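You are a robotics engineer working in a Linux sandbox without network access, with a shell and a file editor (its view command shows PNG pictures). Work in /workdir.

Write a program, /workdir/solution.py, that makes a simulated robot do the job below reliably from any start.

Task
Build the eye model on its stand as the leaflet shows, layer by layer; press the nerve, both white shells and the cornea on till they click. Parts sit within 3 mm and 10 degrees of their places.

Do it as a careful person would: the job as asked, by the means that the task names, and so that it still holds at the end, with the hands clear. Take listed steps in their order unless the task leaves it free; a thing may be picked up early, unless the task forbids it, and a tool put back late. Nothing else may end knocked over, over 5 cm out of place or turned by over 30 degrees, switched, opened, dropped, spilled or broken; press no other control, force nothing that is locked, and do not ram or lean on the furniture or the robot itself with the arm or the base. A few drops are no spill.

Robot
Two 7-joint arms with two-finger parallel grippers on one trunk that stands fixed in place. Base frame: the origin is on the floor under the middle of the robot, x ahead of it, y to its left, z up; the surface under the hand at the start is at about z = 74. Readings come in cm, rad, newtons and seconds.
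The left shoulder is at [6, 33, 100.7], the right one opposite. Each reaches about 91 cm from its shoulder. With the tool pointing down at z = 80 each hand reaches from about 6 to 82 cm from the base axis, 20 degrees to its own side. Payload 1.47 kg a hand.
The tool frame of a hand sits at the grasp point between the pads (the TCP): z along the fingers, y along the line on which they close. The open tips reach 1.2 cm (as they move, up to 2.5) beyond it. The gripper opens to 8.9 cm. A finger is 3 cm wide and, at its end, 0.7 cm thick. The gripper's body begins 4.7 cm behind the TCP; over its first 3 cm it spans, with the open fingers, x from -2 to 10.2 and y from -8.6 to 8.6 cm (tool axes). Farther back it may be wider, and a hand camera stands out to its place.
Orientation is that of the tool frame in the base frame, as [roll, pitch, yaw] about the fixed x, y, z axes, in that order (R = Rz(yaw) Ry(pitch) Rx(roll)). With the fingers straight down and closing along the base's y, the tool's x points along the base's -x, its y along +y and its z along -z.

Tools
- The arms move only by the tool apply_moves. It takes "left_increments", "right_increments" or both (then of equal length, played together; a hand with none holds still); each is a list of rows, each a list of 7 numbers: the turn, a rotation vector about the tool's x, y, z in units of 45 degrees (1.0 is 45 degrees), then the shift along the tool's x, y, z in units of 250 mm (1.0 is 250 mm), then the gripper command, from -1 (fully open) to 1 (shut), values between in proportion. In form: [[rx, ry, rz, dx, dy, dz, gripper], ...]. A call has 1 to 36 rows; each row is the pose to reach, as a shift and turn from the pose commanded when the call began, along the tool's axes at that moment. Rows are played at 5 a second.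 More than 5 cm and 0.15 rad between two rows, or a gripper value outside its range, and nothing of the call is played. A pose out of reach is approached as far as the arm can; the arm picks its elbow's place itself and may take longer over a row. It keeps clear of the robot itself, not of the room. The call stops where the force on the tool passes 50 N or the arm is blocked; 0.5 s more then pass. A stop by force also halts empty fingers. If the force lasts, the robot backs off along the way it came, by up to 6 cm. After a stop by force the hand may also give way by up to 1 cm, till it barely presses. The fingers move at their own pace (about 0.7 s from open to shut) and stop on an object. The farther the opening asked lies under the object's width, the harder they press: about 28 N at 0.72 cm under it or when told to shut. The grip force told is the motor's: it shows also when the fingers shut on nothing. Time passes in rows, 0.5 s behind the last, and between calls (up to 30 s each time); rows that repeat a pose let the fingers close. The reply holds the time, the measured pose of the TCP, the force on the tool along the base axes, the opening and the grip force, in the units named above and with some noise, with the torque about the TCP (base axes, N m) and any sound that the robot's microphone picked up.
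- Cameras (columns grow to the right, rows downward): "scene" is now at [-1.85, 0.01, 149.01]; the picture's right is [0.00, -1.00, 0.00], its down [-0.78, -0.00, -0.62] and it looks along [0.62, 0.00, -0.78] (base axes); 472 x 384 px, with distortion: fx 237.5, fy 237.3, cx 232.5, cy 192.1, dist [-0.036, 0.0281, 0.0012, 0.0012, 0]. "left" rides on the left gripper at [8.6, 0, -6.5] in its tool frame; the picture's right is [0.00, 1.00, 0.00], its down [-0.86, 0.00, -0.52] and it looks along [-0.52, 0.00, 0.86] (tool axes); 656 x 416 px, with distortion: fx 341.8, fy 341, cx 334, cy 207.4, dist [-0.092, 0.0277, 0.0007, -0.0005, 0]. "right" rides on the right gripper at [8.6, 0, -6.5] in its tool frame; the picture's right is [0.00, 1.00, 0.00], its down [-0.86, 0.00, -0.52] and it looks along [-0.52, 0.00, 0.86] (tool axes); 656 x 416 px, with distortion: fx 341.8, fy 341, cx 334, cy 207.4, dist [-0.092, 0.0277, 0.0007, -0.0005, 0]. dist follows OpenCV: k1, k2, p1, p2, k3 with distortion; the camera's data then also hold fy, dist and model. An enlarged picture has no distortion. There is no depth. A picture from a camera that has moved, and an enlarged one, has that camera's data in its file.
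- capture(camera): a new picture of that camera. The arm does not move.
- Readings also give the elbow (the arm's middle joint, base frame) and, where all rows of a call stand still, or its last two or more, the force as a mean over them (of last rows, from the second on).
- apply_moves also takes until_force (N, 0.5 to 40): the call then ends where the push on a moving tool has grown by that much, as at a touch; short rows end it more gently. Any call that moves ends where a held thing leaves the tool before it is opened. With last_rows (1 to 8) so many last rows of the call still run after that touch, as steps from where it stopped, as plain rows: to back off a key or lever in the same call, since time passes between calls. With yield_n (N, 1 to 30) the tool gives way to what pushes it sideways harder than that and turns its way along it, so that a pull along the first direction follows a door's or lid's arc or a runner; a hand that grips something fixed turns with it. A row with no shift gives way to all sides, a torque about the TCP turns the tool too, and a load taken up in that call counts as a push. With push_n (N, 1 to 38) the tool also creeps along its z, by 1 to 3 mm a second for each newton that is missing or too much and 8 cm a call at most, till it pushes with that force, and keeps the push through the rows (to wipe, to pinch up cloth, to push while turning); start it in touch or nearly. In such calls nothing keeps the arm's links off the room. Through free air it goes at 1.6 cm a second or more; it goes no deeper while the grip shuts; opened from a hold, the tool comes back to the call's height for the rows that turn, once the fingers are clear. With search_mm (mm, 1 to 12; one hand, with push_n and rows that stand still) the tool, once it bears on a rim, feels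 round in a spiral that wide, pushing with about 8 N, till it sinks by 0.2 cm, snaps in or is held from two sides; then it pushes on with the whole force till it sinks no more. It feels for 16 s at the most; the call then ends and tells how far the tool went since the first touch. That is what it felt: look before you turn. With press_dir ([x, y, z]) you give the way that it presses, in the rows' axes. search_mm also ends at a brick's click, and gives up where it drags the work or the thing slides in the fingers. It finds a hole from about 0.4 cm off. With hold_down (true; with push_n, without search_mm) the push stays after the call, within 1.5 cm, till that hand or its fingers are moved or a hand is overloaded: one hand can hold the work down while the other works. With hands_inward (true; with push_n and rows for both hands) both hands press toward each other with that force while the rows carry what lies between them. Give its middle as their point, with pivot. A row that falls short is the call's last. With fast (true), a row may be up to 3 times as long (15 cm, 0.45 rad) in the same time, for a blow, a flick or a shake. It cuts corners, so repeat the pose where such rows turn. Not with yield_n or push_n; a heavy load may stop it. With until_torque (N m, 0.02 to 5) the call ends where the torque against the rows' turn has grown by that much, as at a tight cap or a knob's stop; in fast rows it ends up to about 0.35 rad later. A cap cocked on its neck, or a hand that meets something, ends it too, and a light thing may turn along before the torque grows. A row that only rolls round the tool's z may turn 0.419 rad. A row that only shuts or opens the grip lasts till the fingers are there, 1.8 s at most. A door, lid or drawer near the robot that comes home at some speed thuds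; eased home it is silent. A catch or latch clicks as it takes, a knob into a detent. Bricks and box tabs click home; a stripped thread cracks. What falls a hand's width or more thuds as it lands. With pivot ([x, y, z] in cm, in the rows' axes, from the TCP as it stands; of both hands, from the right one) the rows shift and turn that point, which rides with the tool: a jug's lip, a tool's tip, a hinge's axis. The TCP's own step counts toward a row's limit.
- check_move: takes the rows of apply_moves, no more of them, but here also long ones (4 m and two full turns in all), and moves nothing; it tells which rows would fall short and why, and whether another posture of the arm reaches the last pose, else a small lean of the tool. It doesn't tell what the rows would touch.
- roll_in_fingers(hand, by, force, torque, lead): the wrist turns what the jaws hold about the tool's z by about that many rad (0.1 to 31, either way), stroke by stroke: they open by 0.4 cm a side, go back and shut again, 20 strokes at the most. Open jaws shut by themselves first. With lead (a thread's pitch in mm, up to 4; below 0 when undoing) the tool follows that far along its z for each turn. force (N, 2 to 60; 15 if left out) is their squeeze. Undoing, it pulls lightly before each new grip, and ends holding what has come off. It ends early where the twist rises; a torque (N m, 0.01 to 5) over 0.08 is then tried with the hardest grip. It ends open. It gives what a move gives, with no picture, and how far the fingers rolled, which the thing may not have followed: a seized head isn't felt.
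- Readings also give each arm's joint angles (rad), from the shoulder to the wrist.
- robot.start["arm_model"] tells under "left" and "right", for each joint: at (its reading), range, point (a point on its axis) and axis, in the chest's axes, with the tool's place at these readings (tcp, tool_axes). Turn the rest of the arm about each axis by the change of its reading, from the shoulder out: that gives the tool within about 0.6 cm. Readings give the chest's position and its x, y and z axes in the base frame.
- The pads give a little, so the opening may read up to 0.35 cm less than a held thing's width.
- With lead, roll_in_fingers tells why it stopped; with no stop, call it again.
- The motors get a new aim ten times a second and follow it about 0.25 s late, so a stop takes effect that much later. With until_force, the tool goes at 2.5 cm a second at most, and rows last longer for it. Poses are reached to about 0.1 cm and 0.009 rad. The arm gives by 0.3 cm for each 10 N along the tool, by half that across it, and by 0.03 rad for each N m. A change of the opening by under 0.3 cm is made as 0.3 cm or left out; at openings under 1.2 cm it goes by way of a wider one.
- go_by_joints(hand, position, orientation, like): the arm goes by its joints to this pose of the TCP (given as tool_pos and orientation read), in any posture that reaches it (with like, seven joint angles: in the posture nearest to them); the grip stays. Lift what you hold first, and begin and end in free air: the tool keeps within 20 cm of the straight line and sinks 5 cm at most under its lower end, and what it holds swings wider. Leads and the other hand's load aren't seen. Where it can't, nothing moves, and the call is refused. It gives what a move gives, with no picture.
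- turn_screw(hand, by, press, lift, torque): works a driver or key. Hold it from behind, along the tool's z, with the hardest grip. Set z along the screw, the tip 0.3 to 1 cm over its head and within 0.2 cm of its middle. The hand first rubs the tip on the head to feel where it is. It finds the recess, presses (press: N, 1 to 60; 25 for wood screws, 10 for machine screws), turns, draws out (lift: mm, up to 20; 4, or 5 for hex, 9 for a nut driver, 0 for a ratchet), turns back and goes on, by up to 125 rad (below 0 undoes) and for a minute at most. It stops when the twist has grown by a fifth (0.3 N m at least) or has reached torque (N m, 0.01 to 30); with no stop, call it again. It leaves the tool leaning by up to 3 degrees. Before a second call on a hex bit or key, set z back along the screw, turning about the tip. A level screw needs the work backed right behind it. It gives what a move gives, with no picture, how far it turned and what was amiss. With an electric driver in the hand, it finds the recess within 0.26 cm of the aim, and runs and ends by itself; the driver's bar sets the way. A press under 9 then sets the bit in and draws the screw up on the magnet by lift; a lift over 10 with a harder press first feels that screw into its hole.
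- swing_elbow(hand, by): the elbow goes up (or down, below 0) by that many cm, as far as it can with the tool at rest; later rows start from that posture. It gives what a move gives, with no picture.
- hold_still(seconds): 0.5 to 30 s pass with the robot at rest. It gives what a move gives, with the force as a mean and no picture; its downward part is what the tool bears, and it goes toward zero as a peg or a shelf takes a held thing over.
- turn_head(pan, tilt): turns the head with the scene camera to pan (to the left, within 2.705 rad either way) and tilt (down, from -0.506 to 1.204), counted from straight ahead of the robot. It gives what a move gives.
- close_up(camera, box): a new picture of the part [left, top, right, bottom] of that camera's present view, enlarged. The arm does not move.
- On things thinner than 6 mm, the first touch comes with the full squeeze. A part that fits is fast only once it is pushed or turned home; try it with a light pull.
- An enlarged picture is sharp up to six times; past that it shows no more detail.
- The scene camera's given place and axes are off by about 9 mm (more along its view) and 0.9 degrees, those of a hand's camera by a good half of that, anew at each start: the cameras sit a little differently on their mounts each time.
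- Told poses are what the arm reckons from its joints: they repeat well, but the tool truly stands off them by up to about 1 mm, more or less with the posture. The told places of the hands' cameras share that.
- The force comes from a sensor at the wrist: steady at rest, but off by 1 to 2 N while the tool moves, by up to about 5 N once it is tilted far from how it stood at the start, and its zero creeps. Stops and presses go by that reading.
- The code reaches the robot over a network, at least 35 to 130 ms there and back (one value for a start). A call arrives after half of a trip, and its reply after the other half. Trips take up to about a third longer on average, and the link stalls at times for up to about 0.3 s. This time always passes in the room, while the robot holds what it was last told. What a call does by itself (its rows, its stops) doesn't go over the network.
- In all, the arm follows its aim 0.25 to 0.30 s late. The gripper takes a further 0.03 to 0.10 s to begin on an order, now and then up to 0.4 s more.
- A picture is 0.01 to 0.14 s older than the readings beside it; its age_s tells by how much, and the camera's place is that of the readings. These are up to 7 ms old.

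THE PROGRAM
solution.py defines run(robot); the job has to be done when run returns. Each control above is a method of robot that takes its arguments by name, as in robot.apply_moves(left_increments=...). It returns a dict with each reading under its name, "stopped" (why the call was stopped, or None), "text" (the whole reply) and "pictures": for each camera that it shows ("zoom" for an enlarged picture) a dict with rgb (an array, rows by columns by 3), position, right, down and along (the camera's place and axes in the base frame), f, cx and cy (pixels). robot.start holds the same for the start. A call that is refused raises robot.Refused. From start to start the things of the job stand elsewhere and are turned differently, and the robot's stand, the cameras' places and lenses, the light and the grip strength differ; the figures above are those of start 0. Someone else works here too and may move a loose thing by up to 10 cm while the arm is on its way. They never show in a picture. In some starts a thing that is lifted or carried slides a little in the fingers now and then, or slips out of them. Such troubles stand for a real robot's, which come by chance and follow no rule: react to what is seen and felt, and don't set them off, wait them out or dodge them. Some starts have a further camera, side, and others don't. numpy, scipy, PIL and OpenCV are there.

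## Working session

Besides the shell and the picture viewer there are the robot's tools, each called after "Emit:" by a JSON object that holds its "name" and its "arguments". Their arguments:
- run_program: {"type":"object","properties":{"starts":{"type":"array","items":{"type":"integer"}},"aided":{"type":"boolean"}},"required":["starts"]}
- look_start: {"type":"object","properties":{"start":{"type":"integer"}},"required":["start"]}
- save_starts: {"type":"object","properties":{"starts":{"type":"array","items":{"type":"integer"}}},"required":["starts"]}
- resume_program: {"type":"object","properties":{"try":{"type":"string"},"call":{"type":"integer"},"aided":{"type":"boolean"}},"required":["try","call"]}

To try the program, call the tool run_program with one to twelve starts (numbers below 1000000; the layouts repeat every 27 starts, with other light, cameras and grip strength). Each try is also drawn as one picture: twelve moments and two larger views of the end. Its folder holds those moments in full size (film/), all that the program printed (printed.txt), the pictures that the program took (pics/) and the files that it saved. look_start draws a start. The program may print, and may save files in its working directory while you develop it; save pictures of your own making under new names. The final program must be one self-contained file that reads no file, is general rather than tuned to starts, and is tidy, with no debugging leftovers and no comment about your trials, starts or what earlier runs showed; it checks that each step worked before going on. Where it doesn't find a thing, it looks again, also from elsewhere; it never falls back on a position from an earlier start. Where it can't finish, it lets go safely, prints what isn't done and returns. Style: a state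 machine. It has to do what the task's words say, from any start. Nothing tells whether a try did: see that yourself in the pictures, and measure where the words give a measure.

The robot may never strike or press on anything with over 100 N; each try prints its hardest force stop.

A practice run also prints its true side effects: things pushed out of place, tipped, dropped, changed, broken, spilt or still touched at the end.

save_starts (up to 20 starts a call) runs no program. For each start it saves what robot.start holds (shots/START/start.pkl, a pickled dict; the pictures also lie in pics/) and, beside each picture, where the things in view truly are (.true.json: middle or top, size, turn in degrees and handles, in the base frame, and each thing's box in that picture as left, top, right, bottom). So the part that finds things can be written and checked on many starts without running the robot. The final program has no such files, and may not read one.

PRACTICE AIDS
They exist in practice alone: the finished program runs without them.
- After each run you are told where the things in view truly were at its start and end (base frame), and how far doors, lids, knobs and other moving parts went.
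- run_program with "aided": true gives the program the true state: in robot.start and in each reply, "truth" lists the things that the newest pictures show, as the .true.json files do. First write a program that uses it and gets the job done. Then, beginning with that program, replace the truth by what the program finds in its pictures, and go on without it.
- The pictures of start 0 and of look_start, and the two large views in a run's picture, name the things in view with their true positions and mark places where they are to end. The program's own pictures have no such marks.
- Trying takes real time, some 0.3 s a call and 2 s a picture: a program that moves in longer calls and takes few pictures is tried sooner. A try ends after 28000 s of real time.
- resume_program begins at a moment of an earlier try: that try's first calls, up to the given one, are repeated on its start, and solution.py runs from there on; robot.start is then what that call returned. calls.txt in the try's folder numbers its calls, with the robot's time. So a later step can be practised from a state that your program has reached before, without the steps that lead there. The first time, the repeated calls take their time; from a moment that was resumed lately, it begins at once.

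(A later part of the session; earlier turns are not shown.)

Emit:
{"name": "run_program", "arguments": {"starts": [2024,2025,2026,2027,2028,2029,2030,2031,2032,2033,2034,2035]}}

```text
start 2024: the program ran to its end; ended at 705 s after 591 calls; force stops 0; side effects: none; picture: runs/049_start2024/film.png
truly, at the start (base frame, cm): model stand middle [57.0, -8.3, 75.2], turned -81.0 degrees; choroid cup middle [71.7, 2.0, 75.7], turned -88.0 degrees; retina cup middle [72.4, -21.2, 75.7], turned -116.0 degrees; vitreous body middle [64.0, -25.3, 76.2], turned 29.0 degrees; model lens middle [55.5, -22.2, 76.0], turned -90.0 degrees; ciliary ring middle [53.1, 19.8, 75.1], turned -110.0 degrees; iris disc middle [60.7, 6.8, 75.8], turned -90.0 degrees; optic nerve middle [57.3, 9.7, 75.6], turned 8.0 degrees; back sclera shell middle [68.0, 16.3, 76.5], turned -55.0 degrees; front sclera shell middle [67.9, -34.8, 76.1], turned -149.0 degrees; cornea middle [61.9, -17.7, 75.3], turned 108.0 degrees; left model board middle [61.7, 11.3, 74.9], turned -90.0 degrees; right model board middle [61.7, -26.7, 74.8], turned -90.0 degrees; orange t-shirt middle [60.2, 38.7, 76.8], its own corners (two of the hem, then the upper outer ends) [[53.9, 40.5, 74.2], [56.8, 31.8, 74.2], [59.8, 29.1, 74.1], [55.8, 46.9, 74.1]], the middle of its top edge [70.2, 36.6, 74.2], 20% lying open
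truly, at the end (base frame, cm): model stand middle [57.0, -8.3, 75.2], turned -81.0 degrees; choroid cup middle [57.0, -8.3, 81.8], turned -90.0 degrees; retina cup middle [57.0, -8.3, 82.1], turned -128.0 degrees; vitreous body middle [57.0, -8.3, 82.4], turned 55.0 degrees; model lens middle [57.0, -8.3, 84.0], turned -79.0 degrees; ciliary ring middle [57.0, -8.2, 84.2], turned 136.0 degrees; iris disc middle [57.0, -8.2, 84.7], turned 155.0 degrees; optic nerve middle [57.0, -8.3, 77.7], turned -170.0 degrees; back sclera shell middle [57.0, -8.3, 81.1], turned -70.0 degrees; front sclera shell middle [57.0, -8.3, 84.1], turned -124.0 degrees; cornea middle [61.9, -17.7, 75.3], turned 108.0 degrees; orange t-shirt middle [60.2, 38.7, 76.8], its own corners (two of the hem, then the upper outer ends) [[53.9, 40.5, 74.2], [56.8, 31.8, 74.2], [59.8, 29.1, 74.1], [55.8, 46.9, 74.1]], the middle of its top edge [70.2, 36.6, 74.2], 20% lying open; right model board middle [61.7, -26.7, 74.8], turned -90.0 degrees
Not done: the cornea isn't in place.

start 2025: the program ran to its end; ended at 573 s after 538 calls; force stops 0; side effects: none; picture: runs/049_start2025/film.png
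truly, at the start (base frame, cm): model stand middle [50.6, -2.8, 75.2], turned -33.0 degrees; choroid cup middle [64.6, 14.9, 76.4], turned 61.0 degrees; retina cup middle [67.7, -14.4, 75.6], turned 78.0 degrees; vitreous body middle [50.7, -22.5, 76.2], turned -14.0 degrees; model lens middle [50.5, -17.2, 76.0], turned -90.0 degrees; ciliary ring middle [49.4, 21.5, 75.2], turned -62.0 degrees; iris disc middle [57.2, 13.9, 75.8], turned -98.0 degrees; optic nerve middle [59.1, 24.8, 75.6], turned -126.0 degrees; back sclera shell middle [66.4, 24.8, 76.5], turned -161.0 degrees; front sclera shell middle [66.0, -29.2, 75.8], turned 106.0 degrees; cornea middle [51.3, -29.7, 75.5], turned 165.0 degrees; right model board middle [56.7, -21.7, 74.8], turned -90.0 degrees; left model board middle [58.8, 18.2, 74.9], turned -98.0 degrees; orange t-shirt middle [55.2, 43.7, 76.8], its own corners (two of the hem, then the upper outer ends) [[48.9, 45.5, 74.2], [51.7, 36.8, 74.2], [54.8, 34.1, 74.1], [50.8, 51.9, 74.1]], the middle of its top edge [65.1, 41.6, 74.2], 20% lying open
truly, at the end (base frame, cm): model stand middle [50.6, -2.8, 75.2], turned -33.0 degrees; choroid cup middle [50.6, -2.8, 81.8], turned 6.0 degrees; retina cup middle [50.6, -2.8, 82.1], turned 78.0 degrees; vitreous body middle [50.7, -2.8, 82.4], turned 5.0 degrees; model lens middle [50.6, -2.9, 84.0], turned -66.0 degrees; ciliary ring middle [50.7, -2.9, 84.2], turned 128.0 degrees; iris disc middle [50.7, -3.0, 84.7], turned -129.0 degrees; back sclera shell middle [50.6, -2.8, 81.1], turned 179.0 degrees; front sclera shell middle [50.6, -2.8, 84.1], turned 177.0 degrees; cornea middle [50.6, -2.8, 85.8], turned -160.0 degrees; orange t-shirt middle [55.2, 43.7, 76.8], its own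 corners (two of the hem, then the upper outer ends) [[48.9, 45.5, 74.2], [51.7, 36.8, 74.2], [54.8, 34.1, 74.1], [50.8, 51.9, 74.1]], the middle of its top edge [65.1, 41.6, 74.2], 20% lying open; right model board middle [56.7, -21.7, 74.8], turned -90.0 degrees; left model board middle [58.8, 18.2, 74.9], turned -98.0 degrees
The eye model is built.

start 2026: the program ran to its end; ended at 542 s after 494 calls; force stops 0; side effects: none; picture: runs/049_start2026/film.png
truly, at the start (base frame, cm): model stand middle [64.7, -2.7, 75.2], turned -2.0 degrees; choroid cup middle [69.6, 8.6, 76.2], turned -36.0 degrees; retina cup middle [69.2, -17.7, 76.2], turned -95.0 degrees; vitreous body middle [63.2, -17.1, 76.2], turned -95.0 degrees; model lens middle [57.5, -16.6, 76.0], turned -95.0 degrees; ciliary ring middle [54.0, 10.2, 75.3], turned -163.0 degrees; iris disc middle [62.0, 11.5, 75.8], turned -85.0 degrees; optic nerve middle [44.5, 19.5, 74.8], turned 20.0 degrees; back sclera shell middle [64.9, 22.1, 76.5], turned -70.0 degrees; front sclera shell middle [63.6, -26.8, 76.1], turned -175.0 degrees; cornea middle [54.9, -29.3, 75.5], turned 145.0 degrees; left model board middle [62.6, 16.1, 74.9], turned -85.0 degrees; right model board middle [63.3, -21.7, 74.8], turned -95.0 degrees; orange t-shirt middle [60.2, 43.7, 76.8], its own corners (two of the hem, then the upper outer ends) [[53.9, 45.5, 74.2], [56.7, 36.8, 74.2], [59.8, 34.1, 74.1], [55.8, 51.9, 74.1]], the middle of its top edge [70.1, 41.6, 74.2], 20% lying open
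truly, at the end (base frame, cm): model stand middle [64.7, -2.7, 75.2], turned -2.0 degrees; choroid cup middle [64.7, -2.7, 81.8], turned -41.0 degrees; retina cup middle [64.7, -2.7, 82.1], turned -86.0 degrees; vitreous body middle [64.7, -2.7, 82.4], turned -86.0 degrees; model lens middle [64.6, -2.6, 84.0], turned -84.0 degrees; ciliary ring middle [64.6, -2.6, 84.2], turned -168.0 degrees; iris disc middle [64.6, -2.5, 84.7], turned -101.0 degrees; back sclera shell middle [64.7, -2.7, 81.1], turned -90.0 degrees; front sclera shell middle [64.7, -2.7, 84.1], turned -91.0 degrees; cornea middle [64.7, -2.7, 85.8], turned 170.0 degrees; orange t-shirt middle [60.2, 43.7, 76.8], its own corners (two of the hem, then the upper outer ends) [[53.9, 45.5, 74.2], [56.7, 36.8, 74.2], [59.8, 34.1, 74.1], [55.8, 51.9, 74.1]], the middle of its top edge [70.1, 41.6, 74.2], 20% lying open; right model board middle [63.3, -21.7, 74.8], turned -95.0 degrees
The eye model is built.

start 2027: the program ran to its end; ended at 706 s after 612 calls; force stops 0; side effects: none; picture: runs/049_start2027/film.png
truly, at the start (base frame, cm): model stand middle [48.7, 11.5, 75.2], turned 87.0 degrees; choroid cup middle [65.8, 23.6, 76.2], turned 81.0 degrees; retina cup middle [67.2, -1.2, 75.7], turned -164.0 degrees; vitreous body middle [56.2, -2.2, 76.2], turned -90.0 degrees; model lens middle [50.5, -2.2, 76.0], turned -90.0 degrees; ciliary ring middle [49.5, 33.4, 75.3], turned 125.0 degrees; iris disc middle [57.6, 25.8, 75.8], turned -81.0 degrees; optic nerve middle [55.6, 29.5, 75.6], turned 169.0 degrees; back sclera shell middle [59.8, 37.5, 76.5], turned 171.0 degrees; front sclera shell middle [60.2, -15.5, 76.1], turned 92.0 degrees; cornea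 middle [53.5, -8.4, 75.5], turned 40.0 degrees; right model board middle [56.7, -6.7, 74.8], turned -90.0 degrees; eye model leaflet middle [83.4, 6.0, 87.3], turned -89.0 degrees; left model board middle [57.9, 30.4, 74.9], turned -81.0 degrees
truly, at the end (base frame, cm): model stand middle [48.7, 11.5, 75.2], turned 87.0 degrees; choroid cup middle [48.7, 11.5, 81.8], turned 73.0 degrees; retina cup middle [48.7, 11.5, 82.1], turned -3.0 degrees; vitreous body middle [48.7, 11.5, 82.4], turned -76.0 degrees; model lens middle [48.7, 11.5, 84.0], turned -77.0 degrees; ciliary ring middle [48.7, 11.5, 84.2], turned 114.0 degrees; iris disc middle [48.8, 11.5, 84.7], turned 68.0 degrees; back sclera shell middle [48.7, 11.5, 81.1], turned 145.0 degrees; front sclera shell middle [48.7, 11.5, 84.1], turned -177.0 degrees; cornea middle [48.7, 11.5, 85.8], turned 55.0 degrees; orange t-shirt middle [55.2, 58.7, 76.8], its own corners (two of the hem, then the upper outer ends) [[48.9, 60.5, 74.2], [51.7, 51.8, 74.2], [54.8, 49.1, 74.1], [50.8, 66.9, 74.1]], the middle of its top edge [65.1, 56.6, 74.2], 20% lying open; left model board middle [57.9, 30.4, 74.9], turned -81.0 degrees
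The eye model is built.

start 2028: the program ran to its end; ended at 546 s after 475 calls; force stops 0; side effects: none; picture: runs/049_start2028/film.png
truly, at the start (base frame, cm): model stand middle [60.4, -2.2, 75.2], turned 73.0 degrees; choroid cup middle [75.3, 16.2, 76.2], turned 103.0 degrees; retina cup middle [63.3, -28.8, 76.2], turned 29.0 degrees; vitreous body middle [67.3, -17.1, 76.2], turned -90.0 degrees; model lens middle [61.6, -17.1, 76.0], turned -90.0 degrees; ciliary ring middle [68.0, 21.5, 75.3], turned 67.0 degrees; iris disc middle [66.3, 13.2, 75.8], turned -93.0 degrees; optic nerve middle [59.2, 16.5, 75.6], turned 25.0 degrees; back sclera shell middle [76.6, 25.3, 76.5], turned 72.0 degrees; front sclera shell middle [72.0, -28.9, 76.1], turned -170.0 degrees; cornea middle [65.2, -22.1, 75.5], turned -101.0 degrees; left model board middle [67.5, 17.6, 74.9], turned -93.0 degrees; right model board middle [67.8, -21.6, 74.8], turned -90.0 degrees
truly, at the end (base frame, cm): model stand middle [60.4, -2.2, 75.2], turned 73.0 degrees; choroid cup middle [60.5, -2.2, 81.8], turned 97.0 degrees; retina cup middle [60.4, -2.2, 82.1], turned 54.0 degrees; vitreous body middle [60.5, -2.2, 82.4], turned -90.0 degrees; model lens middle [60.4, -2.2, 84.0], turned -79.0 degrees; ciliary ring middle [60.4, -2.3, 84.2], turned 48.0 degrees; iris disc middle [60.5, -2.3, 84.7], turned -114.0 degrees; optic nerve middle [60.4, -2.2, 77.7], turned -150.0 degrees; back sclera shell middle [60.4, -2.2, 81.1], turned 52.0 degrees; front sclera shell middle [60.4, -2.2, 84.1], turned -85.0 degrees; cornea middle [60.4, -2.2, 85.8], turned -63.0 degrees; orange t-shirt middle [65.2, 43.7, 76.8], its own corners (two of the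 hem, then the upper outer ends) [[58.9, 45.5, 74.2], [61.7, 36.8, 74.2], [64.8, 34.1, 74.1], [60.8, 52.0, 74.1]], the middle of its top edge [75.1, 41.6, 74.2], 20% lying open
The eye model is built.

start 2029: the program ran to its end; ended at 521 s after 496 calls; force stops 0; side effects: none; picture: runs/049_start2029/film.png
truly, at the start (base frame, cm): model stand middle [55.1, -8.5, 75.2], turned -91.0 degrees; choroid cup middle [55.8, 4.4, 76.2], turned 19.0 degrees; retina cup middle [67.2, -21.8, 76.2], turned -90.0 degrees; vitreous body middle [60.5, -19.3, 76.3], turned 62.0 degrees; model lens middle [55.5, -21.9, 76.0], turned -90.0 degrees; ciliary ring middle [63.7, 17.9, 75.3], turned 66.0 degrees; iris disc middle [62.9, 6.3, 75.8], turned -97.0 degrees; optic nerve middle [58.6, 11.2, 75.6], turned 47.0 degrees; back sclera shell middle [69.7, 2.8, 76.5], turned -51.0 degrees; front sclera shell middle [69.1, -35.1, 75.9], turned -148.0 degrees; cornea middle [54.7, -32.2, 75.7], turned -166.0 degrees; right model board middle [61.7, -26.4, 74.8], turned -90.0 degrees; left model board middle [64.4, 10.6, 74.9], turned -97.0 degrees
truly, at the end (base frame, cm): model stand middle [55.1, -8.5, 75.2], turned -91.0 degrees; choroid cup middle [55.1, -8.5, 81.8], turned 5.0 degrees; retina cup middle [55.1, -8.5, 82.1], turned -78.0 degrees; vitreous body middle [55.1, -8.5, 82.4], turned 52.0 degrees; model lens middle [55.1, -8.5, 84.0], turned -79.0 degrees; ciliary ring middle [55.2, -8.5, 84.2], turned 40.0 degrees; iris disc middle [55.2, -8.5, 84.7], turned -109.0 degrees; optic nerve middle [55.1, -8.5, 77.7], turned -161.0 degrees; back sclera shell middle [55.1, -8.5, 81.1], turned -67.0 degrees; front sclera shell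 middle [55.1, -8.5, 84.1], turned -93.0 degrees; cornea middle [55.1, -8.5, 85.8], turned -137.0 degrees; orange t-shirt middle [60.2, 38.7, 76.8], its own corners (two of the hem, then the upper outer ends) [[53.9, 40.5, 74.2], [56.8, 31.8, 74.2], [59.8, 29.1, 74.1], [55.8, 46.9, 74.1]], the middle of its top edge [70.2, 36.6, 74.2], 20% lying open; right model board middle [61.7, -26.4, 74.8], turned -90.0 degrees
The eye model is built.

start 2030: the program ran to its end; ended at 559 s after 496 calls; force stops 0; side effects: none; picture: runs/049_start2030/film.png
truly, at the start (base frame, cm): model stand middle [47.9, 7.0, 75.2], turned 177.0 degrees; choroid cup middle [66.3, 16.9, 75.8], turned -11.0 degrees; retina cup middle [65.1, -11.0, 76.2], turned 46.0 degrees; vitreous body middle [54.6, -2.7, 76.2], turned 15.0 degrees; model lens middle [49.8, -6.3, 76.0], turned -89.0 degrees; ciliary ring middle [53.5, 27.9, 75.3], turned 144.0 degrees; iris disc middle [55.7, 21.8, 75.8], turned -90.0 degrees; optic nerve middle [61.5, 21.7, 75.6], turned -110.0 degrees; back sclera shell middle [65.6, 30.2, 76.5], turned -142.0 degrees; front sclera shell middle [48.9, -13.6, 76.3], turned 78.0 degrees; cornea middle [48.3, -2.7, 75.5], turned -164.0 degrees; left model board middle [56.7, 26.3, 74.9], turned -90.0 degrees; right model board middle [56.1, -10.6, 74.8], turned -89.0 degrees; orange t-shirt middle [55.2, 53.7, 76.8], its own corners (two of the hem, then the upper outer ends) [[48.9, 55.5, 74.2], [51.7, 46.8, 74.2], [54.8, 44.1, 74.1], [50.8, 61.9, 74.1]], the middle of its top edge [65.1, 51.6, 74.2], 20% lying open
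truly, at the end (base frame, cm): model stand middle [47.9, 7.0, 75.2], turned 177.0 degrees; vitreous body middle [48.0, 7.0, 82.4], turned 14.0 degrees; model lens middle [47.9, 7.0, 84.0], turned -58.0 degrees; ciliary ring middle [47.9, 7.0, 84.2], turned 49.0 degrees; iris disc middle [47.9, 7.1, 84.7], turned -108.0 degrees; optic nerve middle [47.9, 7.0, 77.7], turned -7.0 degrees; back sclera shell middle [47.9, 7.0, 81.1], turned -178.0 degrees; front sclera shell middle [47.9, 7.0, 84.1], turned 104.0 degrees; cornea middle [47.9, 7.0, 85.8], turned -134.0 degrees; orange t-shirt middle [55.2, 53.7, 76.8], its own corners (two of the hem, then the upper outer ends) [[48.9, 55.5, 74.2], [51.7, 46.8, 74.2], [54.8, 44.1, 74.1], [50.8, 61.9, 74.1]], the middle of its top edge [65.1, 51.6, 74.2], 20% lying open; left model board middle [56.7, 26.3, 74.9], turned -90.0 degrees
The eye model is built.

start 2031: the program ran to its end; ended at 818 s after 638 calls; force stops 0; side effects: none; picture: runs/049_start2031/film.png
truly, at the start (base frame, cm): model stand middle [61.1, -9.2, 75.2], turned -17.0 degrees; choroid cup middle [71.0, 6.9, 76.2], turned -98.0 degrees; retina cup middle [68.1, -24.7, 76.2], turned -102.0 degrees; vitreous body middle [62.2, -23.5, 76.2], turned -102.0 degrees; model lens middle [56.6, -22.4, 76.0], turned -102.0 degrees; ciliary ring middle [54.0, 16.9, 75.1], turned 153.0 degrees; iris disc middle [61.9, 8.5, 75.8], turned -98.0 degrees; optic nerve middle [65.5, 0.4, 74.8], turned 89.0 degrees; back sclera shell middle [51.5, 9.3, 75.8], turned 67.0 degrees; front sclera shell middle [64.2, -33.2, 76.1], turned -147.0 degrees; cornea middle [53.7, -27.8, 75.5], turned -96.0 degrees; right model board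 middle [61.8, -28.0, 74.8], turned -102.0 degrees; left model board middle [63.5, 12.9, 74.9], turned -98.0 degrees; orange t-shirt middle [60.2, 38.7, 76.8], its own corners (two of the hem, then the upper outer ends) [[53.9, 40.5, 74.2], [56.8, 31.8, 74.2], [59.8, 29.1, 74.1], [55.8, 46.9, 74.1]], the middle of its top edge [70.2, 36.6, 74.2], 20% lying open
truly, at the end (base frame, cm): model stand middle [61.1, -9.2, 75.2], turned -17.0 degrees; choroid cup middle [61.1, -9.2, 81.8], turned -101.0 degrees; retina cup middle [61.1, -9.2, 82.1], turned -98.0 degrees; vitreous body middle [61.1, -9.2, 82.4], turned -96.0 degrees; model lens middle [61.1, -9.2, 84.0], turned -92.0 degrees; ciliary ring middle [61.1, -9.3, 84.2], turned -19.0 degrees; iris disc middle [61.1, -9.3, 84.7], turned 16.0 degrees; optic nerve middle [61.1, -9.2, 77.7], turned 74.0 degrees; back sclera shell middle [61.1, -9.2, 81.1], turned 127.0 degrees; front sclera shell middle [61.1, -9.2, 84.1], turned -122.0 degrees; cornea middle [61.1, -9.2, 85.8], turned -71.0 degrees; orange t-shirt middle [60.2, 38.7, 76.8], its own corners (two of the hem, then the upper outer ends) [[53.9, 40.5, 74.2], [56.8, 31.8, 74.2], [59.8, 29.1, 74.1], [55.8, 46.9, 74.1]], the middle of its top edge [70.2, 36.6, 74.2], 20% lying open; right model board middle [61.8, -28.0, 74.8], turned -102.0 degrees
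The eye model is built.

start 2032: the program ran to its end; ended at 649 s after 558 calls; force stops 0; side effects: none; picture: runs/049_start2032/film.png
truly, at the start (base frame, cm): model stand middle [66.7, -6.9, 75.2], turned -108.0 degrees; choroid cup middle [71.7, 6.8, 76.2], turned -90.0 degrees; retina cup middle [75.2, -21.8, 76.2], turned 134.0 degrees; vitreous body middle [67.0, -26.2, 76.2], turned 11.0 degrees; model lens middle [60.5, -22.2, 76.0], turned -90.0 degrees; ciliary ring middle [56.7, 16.0, 75.1], turned -114.0 degrees; iris disc middle [65.7, 6.8, 75.8], turned -90.0 degrees; optic nerve middle [64.5, 18.5, 75.6], turned -59.0 degrees; back sclera shell middle [77.6, 18.9, 75.8], turned -98.0 degrees; front sclera shell middle [76.4, -33.4, 75.9], turned 84.0 degrees; cornea middle [57.3, -33.9, 75.5], turned -64.0 degrees; orange t-shirt middle [65.2, 38.7, 76.8], its own corners (two of the hem, then the upper outer ends) [[58.9, 40.5, 74.2], [61.8, 31.8, 74.2], [64.8, 29.1, 74.1], [60.8, 47.0, 74.1]], the middle of its top edge [75.2, 36.6, 74.2], 20% lying open; right model board middle [66.7, -26.7, 74.8], turned -90.0 degrees
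truly, at the end (base frame, cm): model stand middle [66.7, -6.9, 75.2], turned -108.0 degrees; choroid cup middle [66.7, -6.9, 81.8], turned -108.0 degrees; retina cup middle [66.7, -6.9, 82.1], turned 127.0 degrees; vitreous body middle [66.7, -6.9, 82.4], turned 39.0 degrees; model lens middle [66.6, -6.9, 84.0], turned -79.0 degrees; ciliary ring middle [66.6, -6.9, 84.2], turned 73.0 degrees; iris disc middle [66.6, -6.8, 84.7], turned -118.0 degrees; optic nerve middle [66.7, -6.9, 77.7], turned -151.0 degrees; back sclera shell middle [66.7, -6.9, 81.1], turned -82.0 degrees; front sclera shell middle [66.7, -6.9, 84.1], turned -142.0 degrees; cornea middle [66.7, -6.9, 85.8], turned -39.0 degrees; orange t-shirt middle [65.2, 38.7, 76.8], its own corners (two of the hem, then the upper outer ends) [[58.9, 40.5, 74.2], [61.8, 31.8, 74.2], [64.8, 29.1, 74.1], [60.8, 47.0, 74.1]], the middle of its top edge [75.2, 36.6, 74.2], 20% lying open; right model board middle [66.7, -26.7, 74.8], turned -90.0 degrees
The eye model is built.

start 2033: the program ran to its end; ended at 550 s after 496 calls; force stops 0; side effects: none; picture: runs/049_start2033/film.png
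truly, at the start (base frame, cm): model stand middle [58.2, -7.4, 75.2], turned -30.0 degrees; choroid cup middle [66.1, 10.2, 76.2], turned -82.0 degrees; retina cup middle [66.6, -24.9, 76.2], turned -93.0 degrees; vitreous body middle [60.7, -24.6, 76.2], turned -93.0 degrees; model lens middle [55.0, -24.3, 76.0], turned -93.0 degrees; ciliary ring middle [52.1, 17.5, 75.3], turned 6.0 degrees; iris disc middle [60.2, 9.4, 75.8], turned -82.0 degrees; optic nerve middle [59.5, 13.6, 75.6], turned 2.0 degrees; back sclera shell middle [68.3, 18.6, 76.5], turned -55.0 degrees; front sclera shell middle [69.7, -34.9, 76.1], turned -155.0 degrees; cornea middle [57.3, -35.2, 75.5], turned 12.0 degrees; orange t-shirt middle [60.2, 38.7, 76.8], its own corners (two of the hem, then the upper outer ends) [[53.9, 40.5, 74.2], [56.8, 31.8, 74.2], [59.8, 29.1, 74.1], [55.8, 46.9, 74.1]], the middle of its top edge [70.2, 36.6, 74.2], 20% lying open; right model board middle [60.9, -29.1, 74.8], turned -93.0 degrees
truly, at the end (base frame, cm): model stand middle [58.2, -7.4, 75.2], turned -30.0 degrees; choroid cup middle [58.2, -7.4, 81.8], turned -103.0 degrees; retina cup middle [58.2, -7.5, 82.1], turned -83.0 degrees; vitreous body middle [58.2, -7.5, 82.4], turned -85.0 degrees; model lens middle [58.1, -7.5, 84.0], turned -82.0 degrees; ciliary ring middle [58.1, -7.4, 84.2], turned 0.0 degrees; iris disc middle [58.1, -7.4, 84.7], turned -91.0 degrees; optic nerve middle [58.2, -7.4, 77.7], turned 155.0 degrees; back sclera shell middle [58.2, -7.4, 81.1], turned -75.0 degrees; front sclera shell middle [58.2, -7.4, 84.1], turned -129.0 degrees; cornea middle [58.2, -7.4, 85.8], turned 38.0 degrees; orange t-shirt middle [60.2, 38.7, 76.8], its own corners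 (two of the hem, then the upper outer ends) [[53.9, 40.5, 74.2], [56.8, 31.8, 74.2], [59.8, 29.1, 74.1], [55.8, 46.9, 74.1]], the middle of its top edge [70.2, 36.6, 74.2], 20% lying open; right model board middle [60.9, -29.1, 74.8], turned -93.0 degrees
The eye model is built.

start 2034: the program ran to its end; ended at 595 s after 495 calls; force stops 0; side effects: none; picture: runs/049_start2034/film.png
truly, at the start (base frame, cm): model stand middle [63.0, 6.8, 75.2], turned -110.0 degrees; choroid cup middle [70.5, 19.4, 76.2], turned -30.0 degrees; retina cup middle [72.2, -9.4, 75.7], turned -64.0 degrees; vitreous body middle [60.9, -9.4, 76.3], turned -116.0 degrees; model lens middle [55.5, -6.8, 76.0], turned -94.0 degrees; ciliary ring middle [55.8, 31.1, 75.3], turned -180.0 degrees; iris disc middle [62.0, 21.9, 75.8], turned -90.0 degrees; optic nerve middle [61.4, 27.2, 75.6], turned -86.0 degrees; back sclera shell middle [70.2, 34.8, 76.5], turned 37.0 degrees; front sclera shell middle [65.6, -16.3, 76.1], turned -94.0 degrees; cornea middle [53.1, -18.6, 75.5], turned 146.0 degrees; right model board middle [61.4, -11.8, 74.8], turned -94.0 degrees; left model board middle [63.0, 26.4, 74.9], turned -90.0 degrees
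truly, at the end (base frame, cm): model stand middle [63.0, 6.8, 75.2], turned -110.0 degrees; choroid cup middle [62.9, 6.8, 81.8], turned -40.0 degrees; retina cup middle [63.0, 6.8, 82.1], turned -65.0 degrees; model lens middle [62.9, 6.8, 84.0], turned -89.0 degrees; ciliary ring middle [62.9, 6.8, 84.2], turned 35.0 degrees; iris disc middle [63.0, 6.8, 84.7], turned -98.0 degrees; optic nerve middle [63.0, 6.8, 77.7], turned -131.0 degrees; back sclera shell middle [63.0, 6.8, 81.1], turned 27.0 degrees; front sclera shell middle [63.0, 6.8, 84.1], turned -74.0 degrees; cornea middle [63.0, 6.8, 85.8], turned 150.0 degrees; orange t-shirt middle [60.2, 53.7, 76.8], its own corners (two of the hem, then the upper outer ends) [[53.9, 55.5, 74.2], [56.7, 46.8, 74.2], [59.8, 44.1, 74.1], [55.8, 61.9, 74.1]], the middle of its top edge [70.1, 51.6, 74.2], 20% lying open; left model board middle [63.0, 26.4, 74.9], turned -90.0 degrees
The eye model is built.

start 2035: the program ran to its end; ended at 536 s after 502 calls; force stops 0; side effects: none; picture: runs/049_start2035/film.png
truly, at the start (base frame, cm): model stand middle [51.8, 8.1, 75.2], turned -110.0 degrees; choroid cup middle [64.9, 19.5, 76.2], turned -174.0 degrees; retina cup middle [48.0, -20.3, 76.2], turned -105.0 degrees; vitreous body middle [66.1, -9.0, 76.2], turned -8.0 degrees; model lens middle [51.5, -7.8, 76.0], turned -100.0 degrees; ciliary ring middle [48.7, 34.6, 75.3], turned -167.0 degrees; iris disc middle [55.0, 22.9, 75.8], turned -88.0 degrees; optic nerve middle [54.6, 28.0, 75.6], turned -72.0 degrees; back sclera shell middle [66.7, 30.0, 75.8], turned 68.0 degrees; front sclera shell middle [56.5, -16.3, 76.1], turned 22.0 degrees; cornea middle [49.1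, -11.7, 75.5], turned 3.0 degrees; right model board middle [56.8, -13.3, 74.8], turned -100.0 degrees; left model board middle [55.8, 27.5, 74.9], turned -88.0 degrees; orange t-shirt middle [55.2, 53.7, 76.8], its own corners (two of the hem, then the upper outer ends) [[48.9, 55.5, 74.2], [51.7, 46.8, 74.2], [54.8, 44.1, 74.1], [50.8, 61.9, 74.1]], the middle of its top edge [65.1, 51.6, 74.2], 20% lying open
truly, at the end (base frame, cm): model stand middle [51.8, 8.1, 75.2], turned -110.0 degrees; choroid cup middle [51.9, 8.1, 81.8], turned 172.0 degrees; vitreous body middle [51.9, 8.1, 82.4], turned 20.0 degrees; model lens middle [51.8, 8.1, 84.0], turned -85.0 degrees; ciliary ring middle [51.9, 8.1, 84.2], turned 108.0 degrees; iris disc middle [51.9, 8.1, 84.7], turned -96.0 degrees; optic nerve middle [51.8, 8.1, 77.7], turned -132.0 degrees; back sclera shell middle [51.8, 8.1, 81.1], turned 82.0 degrees; front sclera shell middle [51.8, 8.1, 84.1], turned 53.0 degrees; cornea middle [51.8, 8.1, 85.8], turned 19.0 degrees; orange t-shirt middle [55.2, 53.7, 76.8], its own corners (two of the hem, then the upper outer ends) [[48.9, 55.5, 74.2], [51.7, 46.8, 74.2], [54.8, 44.1, 74.1], [50.8, 61.9, 74.1]], the middle of its top edge [65.1, 51.6, 74.2], 20% lying open; left model board middle [55.8, 27.5, 74.9], turned -88.0 degrees; right model board middle [56.8, -13.3, 74.8], turned -100.0 degrees
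The eye model is built.
```

```bash
cd /workdir; ls; cmp solution.py final_v4.py && echo same; python sheet_verify.py /tmp/v.png $(cd runs; ls -d 049_start*); cat runs/049_start2024/printed.txt; ls runs/049_start2024; cat flow.sh
```

```text
M6.pkl
M8.pkl
__pycache__
ba.py
ba2.py
ba3.pkl
ba3.py
build.sh
cache
clicks.py
col.py
cornea.pkl
cornea2.pkl
dev.py
dev0.py
ed.py
exp
final.py
final_v1.py
final_v2.py
final_v3.py
final_v4.py
fing.py
fing2.py
flow.sh
gs.py
irisflow.sh
kin.py
m9.pkl
mkfinal.py
mkresume.py
mont.py
mounts5.pkl
offl.py
pics
pics.py
poses5.pkl
runs
seq.py
sheet_events.py
sheet_last.py
sheet_run.py
sheet_span.py
sheet_verify.py
shots
showlog.py
solution.py
src
src_ctx10a
src_ctx10b
src_ctx11a
src_ctx11b
src_ctx3
src_ctx5a
src_ctx6a
src_ctx6b
src_ctx6c
src_ctx7a
src_ctx8a
src_ctx8b
src_ctx8c
start0
sumlog.py
t1.py
t10.py
t11.py
t12.py
t13.py
t14.py
t15.py
t16.py
t17.py
t18.py
t19.py
t2.py
t20.py
t21.py
t22.py
t23.py
t24.py
t25.py
t26.py
t27.py
t28.py
t29.py
t3.py
t30.py
t31.py
t32.py
t33.py
t34.py
t35.py
t36.py
t37.py
t38.py
t39.py
t4.py
t40.py
t41.py
t42.py
t43.py
t44.py
t45.py
t46.py
t47.py
t48.py
t49.py
t5.py
t50.py
t51.py
t52.py
t53.py
t54.py
t55.py
t56.py
t6.py
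t7.py
t8.py
t9.py
tr.py
unused.py
v
wide.py
same
(1188, 1296)
Not done: the cornea isn't in place.
calls.txt
film
film.png
pics
printed.txt
solution.py
#!/bin/bash
for d in runs/$1_start*; do echo -n "${d#runs/}: "; grep -E ' > |DROPPED|SLIPPED' $d/dev.txt | awk '{if($3==">")printf "%s ",substr($4,1,3); else if($3=="DROPPED") printf "[%s] ",$4; else printf "!"}' | sed 's/cho ins pic car ali low ver acc/./g; s/cho ins pic car ali low pre ver acc/P/g; s/cho ins pic car rel/R/g; s/rec sur rev/S/g'; echo; done
```

View /tmp/v.png

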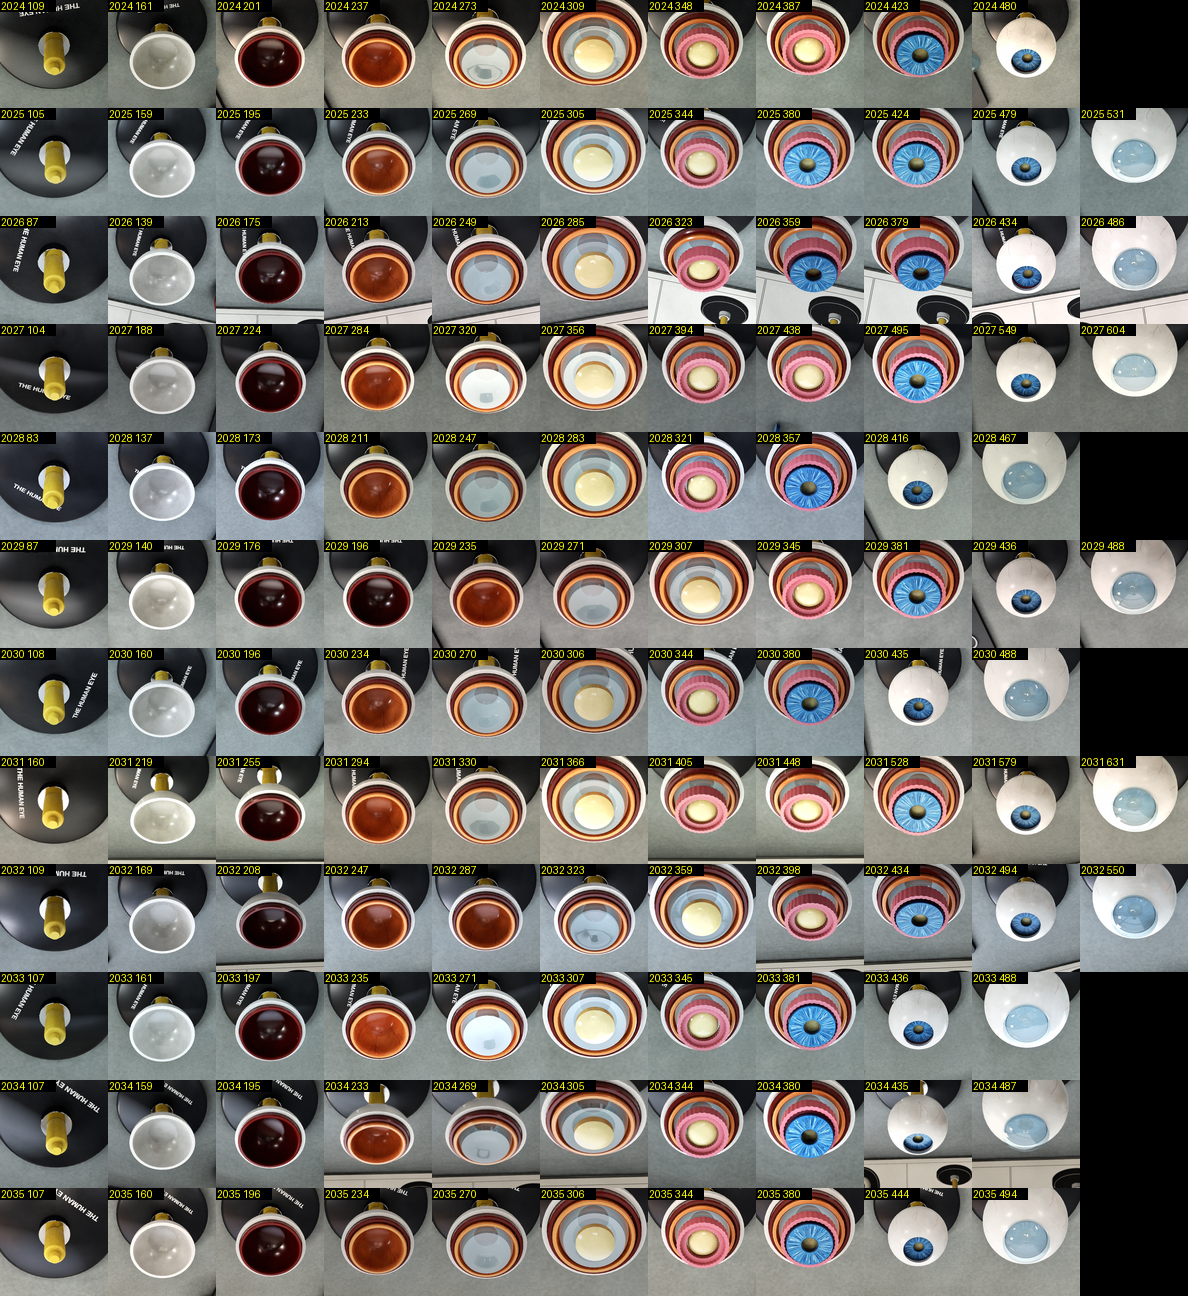

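View /workdir/runs/049_start2024/film.png

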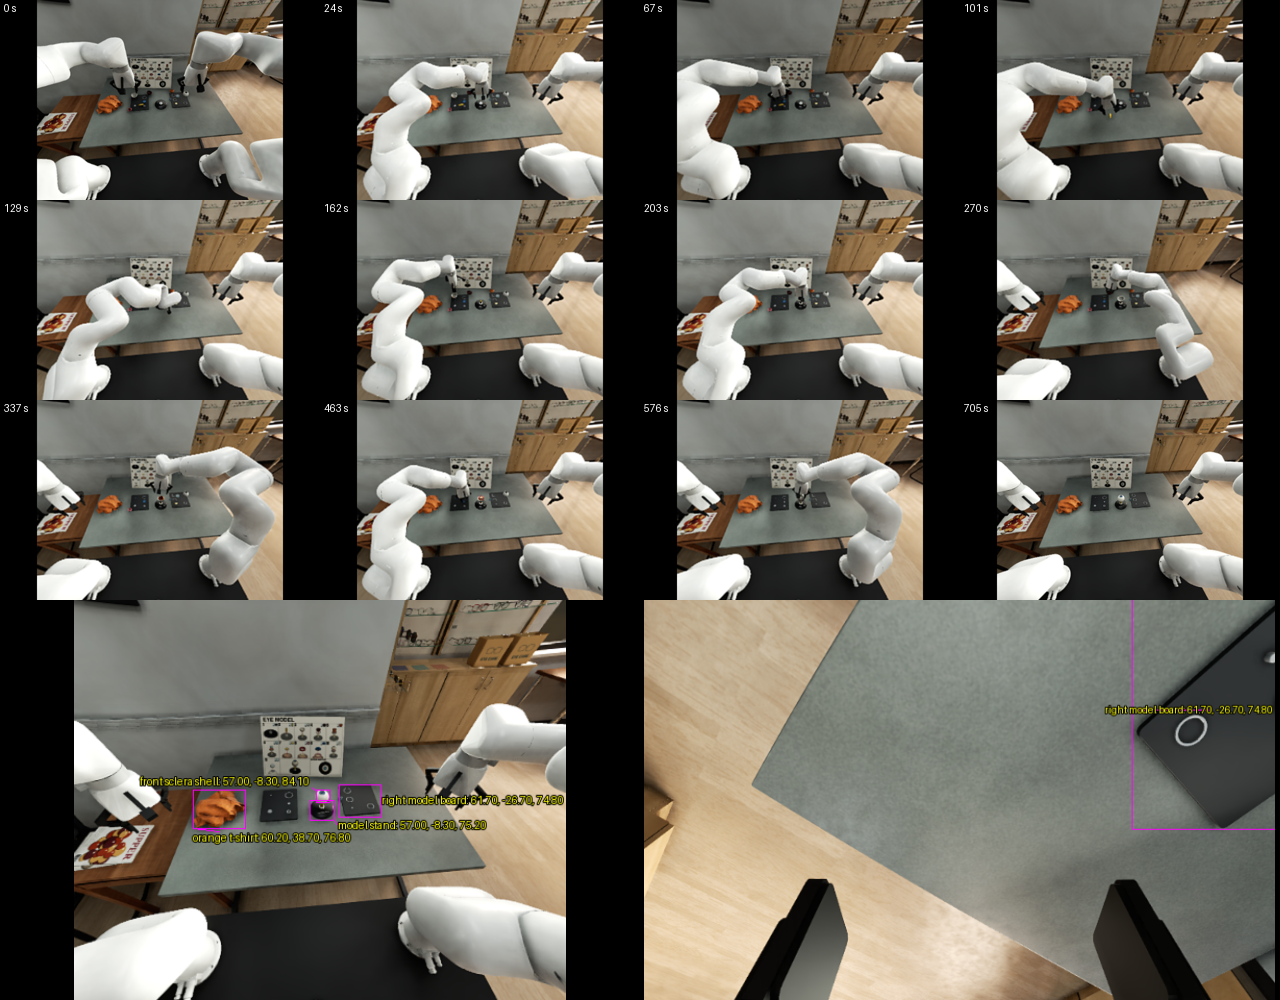

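```bash
cd /workdir; cat sheet_verify.py; cat sheet_span.py; wc -l src/*; cat offl.py; grep -n capture runs/049_start2024/calls.txt | cut -c1-100 | head -80
```

```text
import sys, glob, os
from PIL import Image, ImageDraw
def pics_by_call(run):
    calls = [l.split() for l in open(f"runs/{run}/calls.txt")]
    takes = [int(c[0]) for c in calls if c[-1] in ("capture", "close_up")]
    fs = [f for f in sorted(glob.glob(f"runs/{run}/pics/*.png"), key=lambda f: int(os.path.basename(f).split('_')[0])) if not os.path.basename(f).startswith("000")]
    return dict(zip(takes, fs))
W, H = 108, 108
rows = []
for run in sys.argv[2:]:
    p = pics_by_call(run)
    # a verification is two pairs of enlarged pictures, four calls apart
    v = [c for c in p if all(c + d in p and "zoom" in p[c + d] for d in (0, 1, 4, 5)) and c + 2 not in p and c - 1 not in p]
    rows.append((run, [(c, p[c]) for c in v]))
n = max(len(r) for _, r in rows)
sheet = Image.new("RGB", (n * W, len(rows) * H))
for r, (run, ps) in enumerate(rows):
    for k, (c, f) in enumerate(ps):
        im = Image.open(f).convert("RGB"); w, h = im.size
        im = im.crop(((w - h) // 2, 0, (w + h) // 2, h)).resize((W, H), Image.LANCZOS)
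        d = ImageDraw.Draw(im); d.rectangle((0, 0, 55, 11), fill=0); d.text((1, 0), f"{run[9:]} {c}", fill=(255, 255, 0))
        sheet.paste(im, (k * W, r * H))
sheet.save(sys.argv[1]); print(sheet.size)
import sys, glob, os
from PIL import Image, ImageDraw
def pics_by_call(run):
    calls = [l.split() for l in open(f"runs/{run}/calls.txt")]
    takes = [int(c[0]) for c in calls if c[-1] in ("capture", "close_up")]
    fs = [f for f in sorted(glob.glob(f"runs/{run}/pics/*.png"), key=lambda f: int(os.path.basename(f).split('_')[0])) if not os.path.basename(f).startswith("000")]
    return list(zip(takes, fs))
W=H=128; N=11; rows=[]
for a in sys.argv[2:]:
    run,lo,hi=a.split(':'); ps=[(run,c,f) for c,f in pics_by_call(run) if int(lo)<=c<=int(hi)]
    rows+=[ps[i:i+N] for i in range(0,len(ps),N)]
sheet=Image.new("RGB",(N*W,len(rows)*H))
for r,ps in enumerate(rows):
    for k,(run,c,f) in enumerate(ps):
        im=Image.open(f).convert("RGB"); w,h=im.size
        if 'zoom' in f: im=im.crop(((w-h)//2,0,(w+h)//2,h)).resize((W,H),Image.LANCZOS)
        else: im.thumbnail((W,H))
        d=ImageDraw.Draw(im); d.rectangle((0,0,55,11),fill=0); d.text((1,0),f"{run[9:]} {c}",fill=(255,255,0)); sheet.paste(im,(k*W,r*H))
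sheet.save(sys.argv[1]); print(sheet.size)
  108 src/10_geometry.py
  187 src/20_shapes.py
  103 src/30_view.py
  257 src/32_fit.py
  163 src/34_survey.py
  165 src/36_scene.py
  228 src/40_hand.py
  298 src/50_plan.py
  468 src/60_job.py
 1977 total
from dev import *
import json,os
from PIL import Image
def pics_by_call(run):
    calls = [l.split() for l in open(f"runs/{run}/calls.txt")]
    takes = [int(c[0]) for c in calls if c[-1] in ("capture", "close_up")]
    fs = [f for f in sorted(glob.glob(f"runs/{run}/pics/*.png"), key=lambda f: int(os.path.basename(f).split('_')[0])) if not os.path.basename(f).startswith("000")]
    return dict(zip(takes, fs))
def view_of(f,cam,opening=WIDEST):
    d=json.load(open(f[:-4]+'.json')); d['rgb']=np.array(Image.open(f).convert('RGB')); v=View(d,cam,opening); v.rgb=d['rgb']; return v
def cams_of(run,P):
    cams={h:Camera() for h in HANDS}
    for h in HANDS:
        vs=[view_of(f,cams[h]) for c,f in P.items() if c<20 and f.endswith(h+'.png')]
        calibrate_roughly(cams[h],vs); cams[h].white=table_colour(vs,74.0)
    return cams
def middle(vs):
    A=np.zeros((3,3)); b=np.zeros(3)
    for v in vs:
        r=unit((v.tool@v.camera.mount).axes@vec(*((v.size/2-v.middle)/v.focal),1)); M=np.eye(3)-np.outer(r,r); A+=M; b+=M@v.eye
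    return np.linalg.solve(A,b)
5:5 5.5 s capture
8:8 7.4 s capture
13:13 13.2 s capture
16:16 15.1 s capture
26:26 28.2 s capture
36:36 39.9 s capture
371:371 472.0 s capture
374:374 473.9 s capture
379:379 480.0 s capture
382:382 482.1 s capture
```

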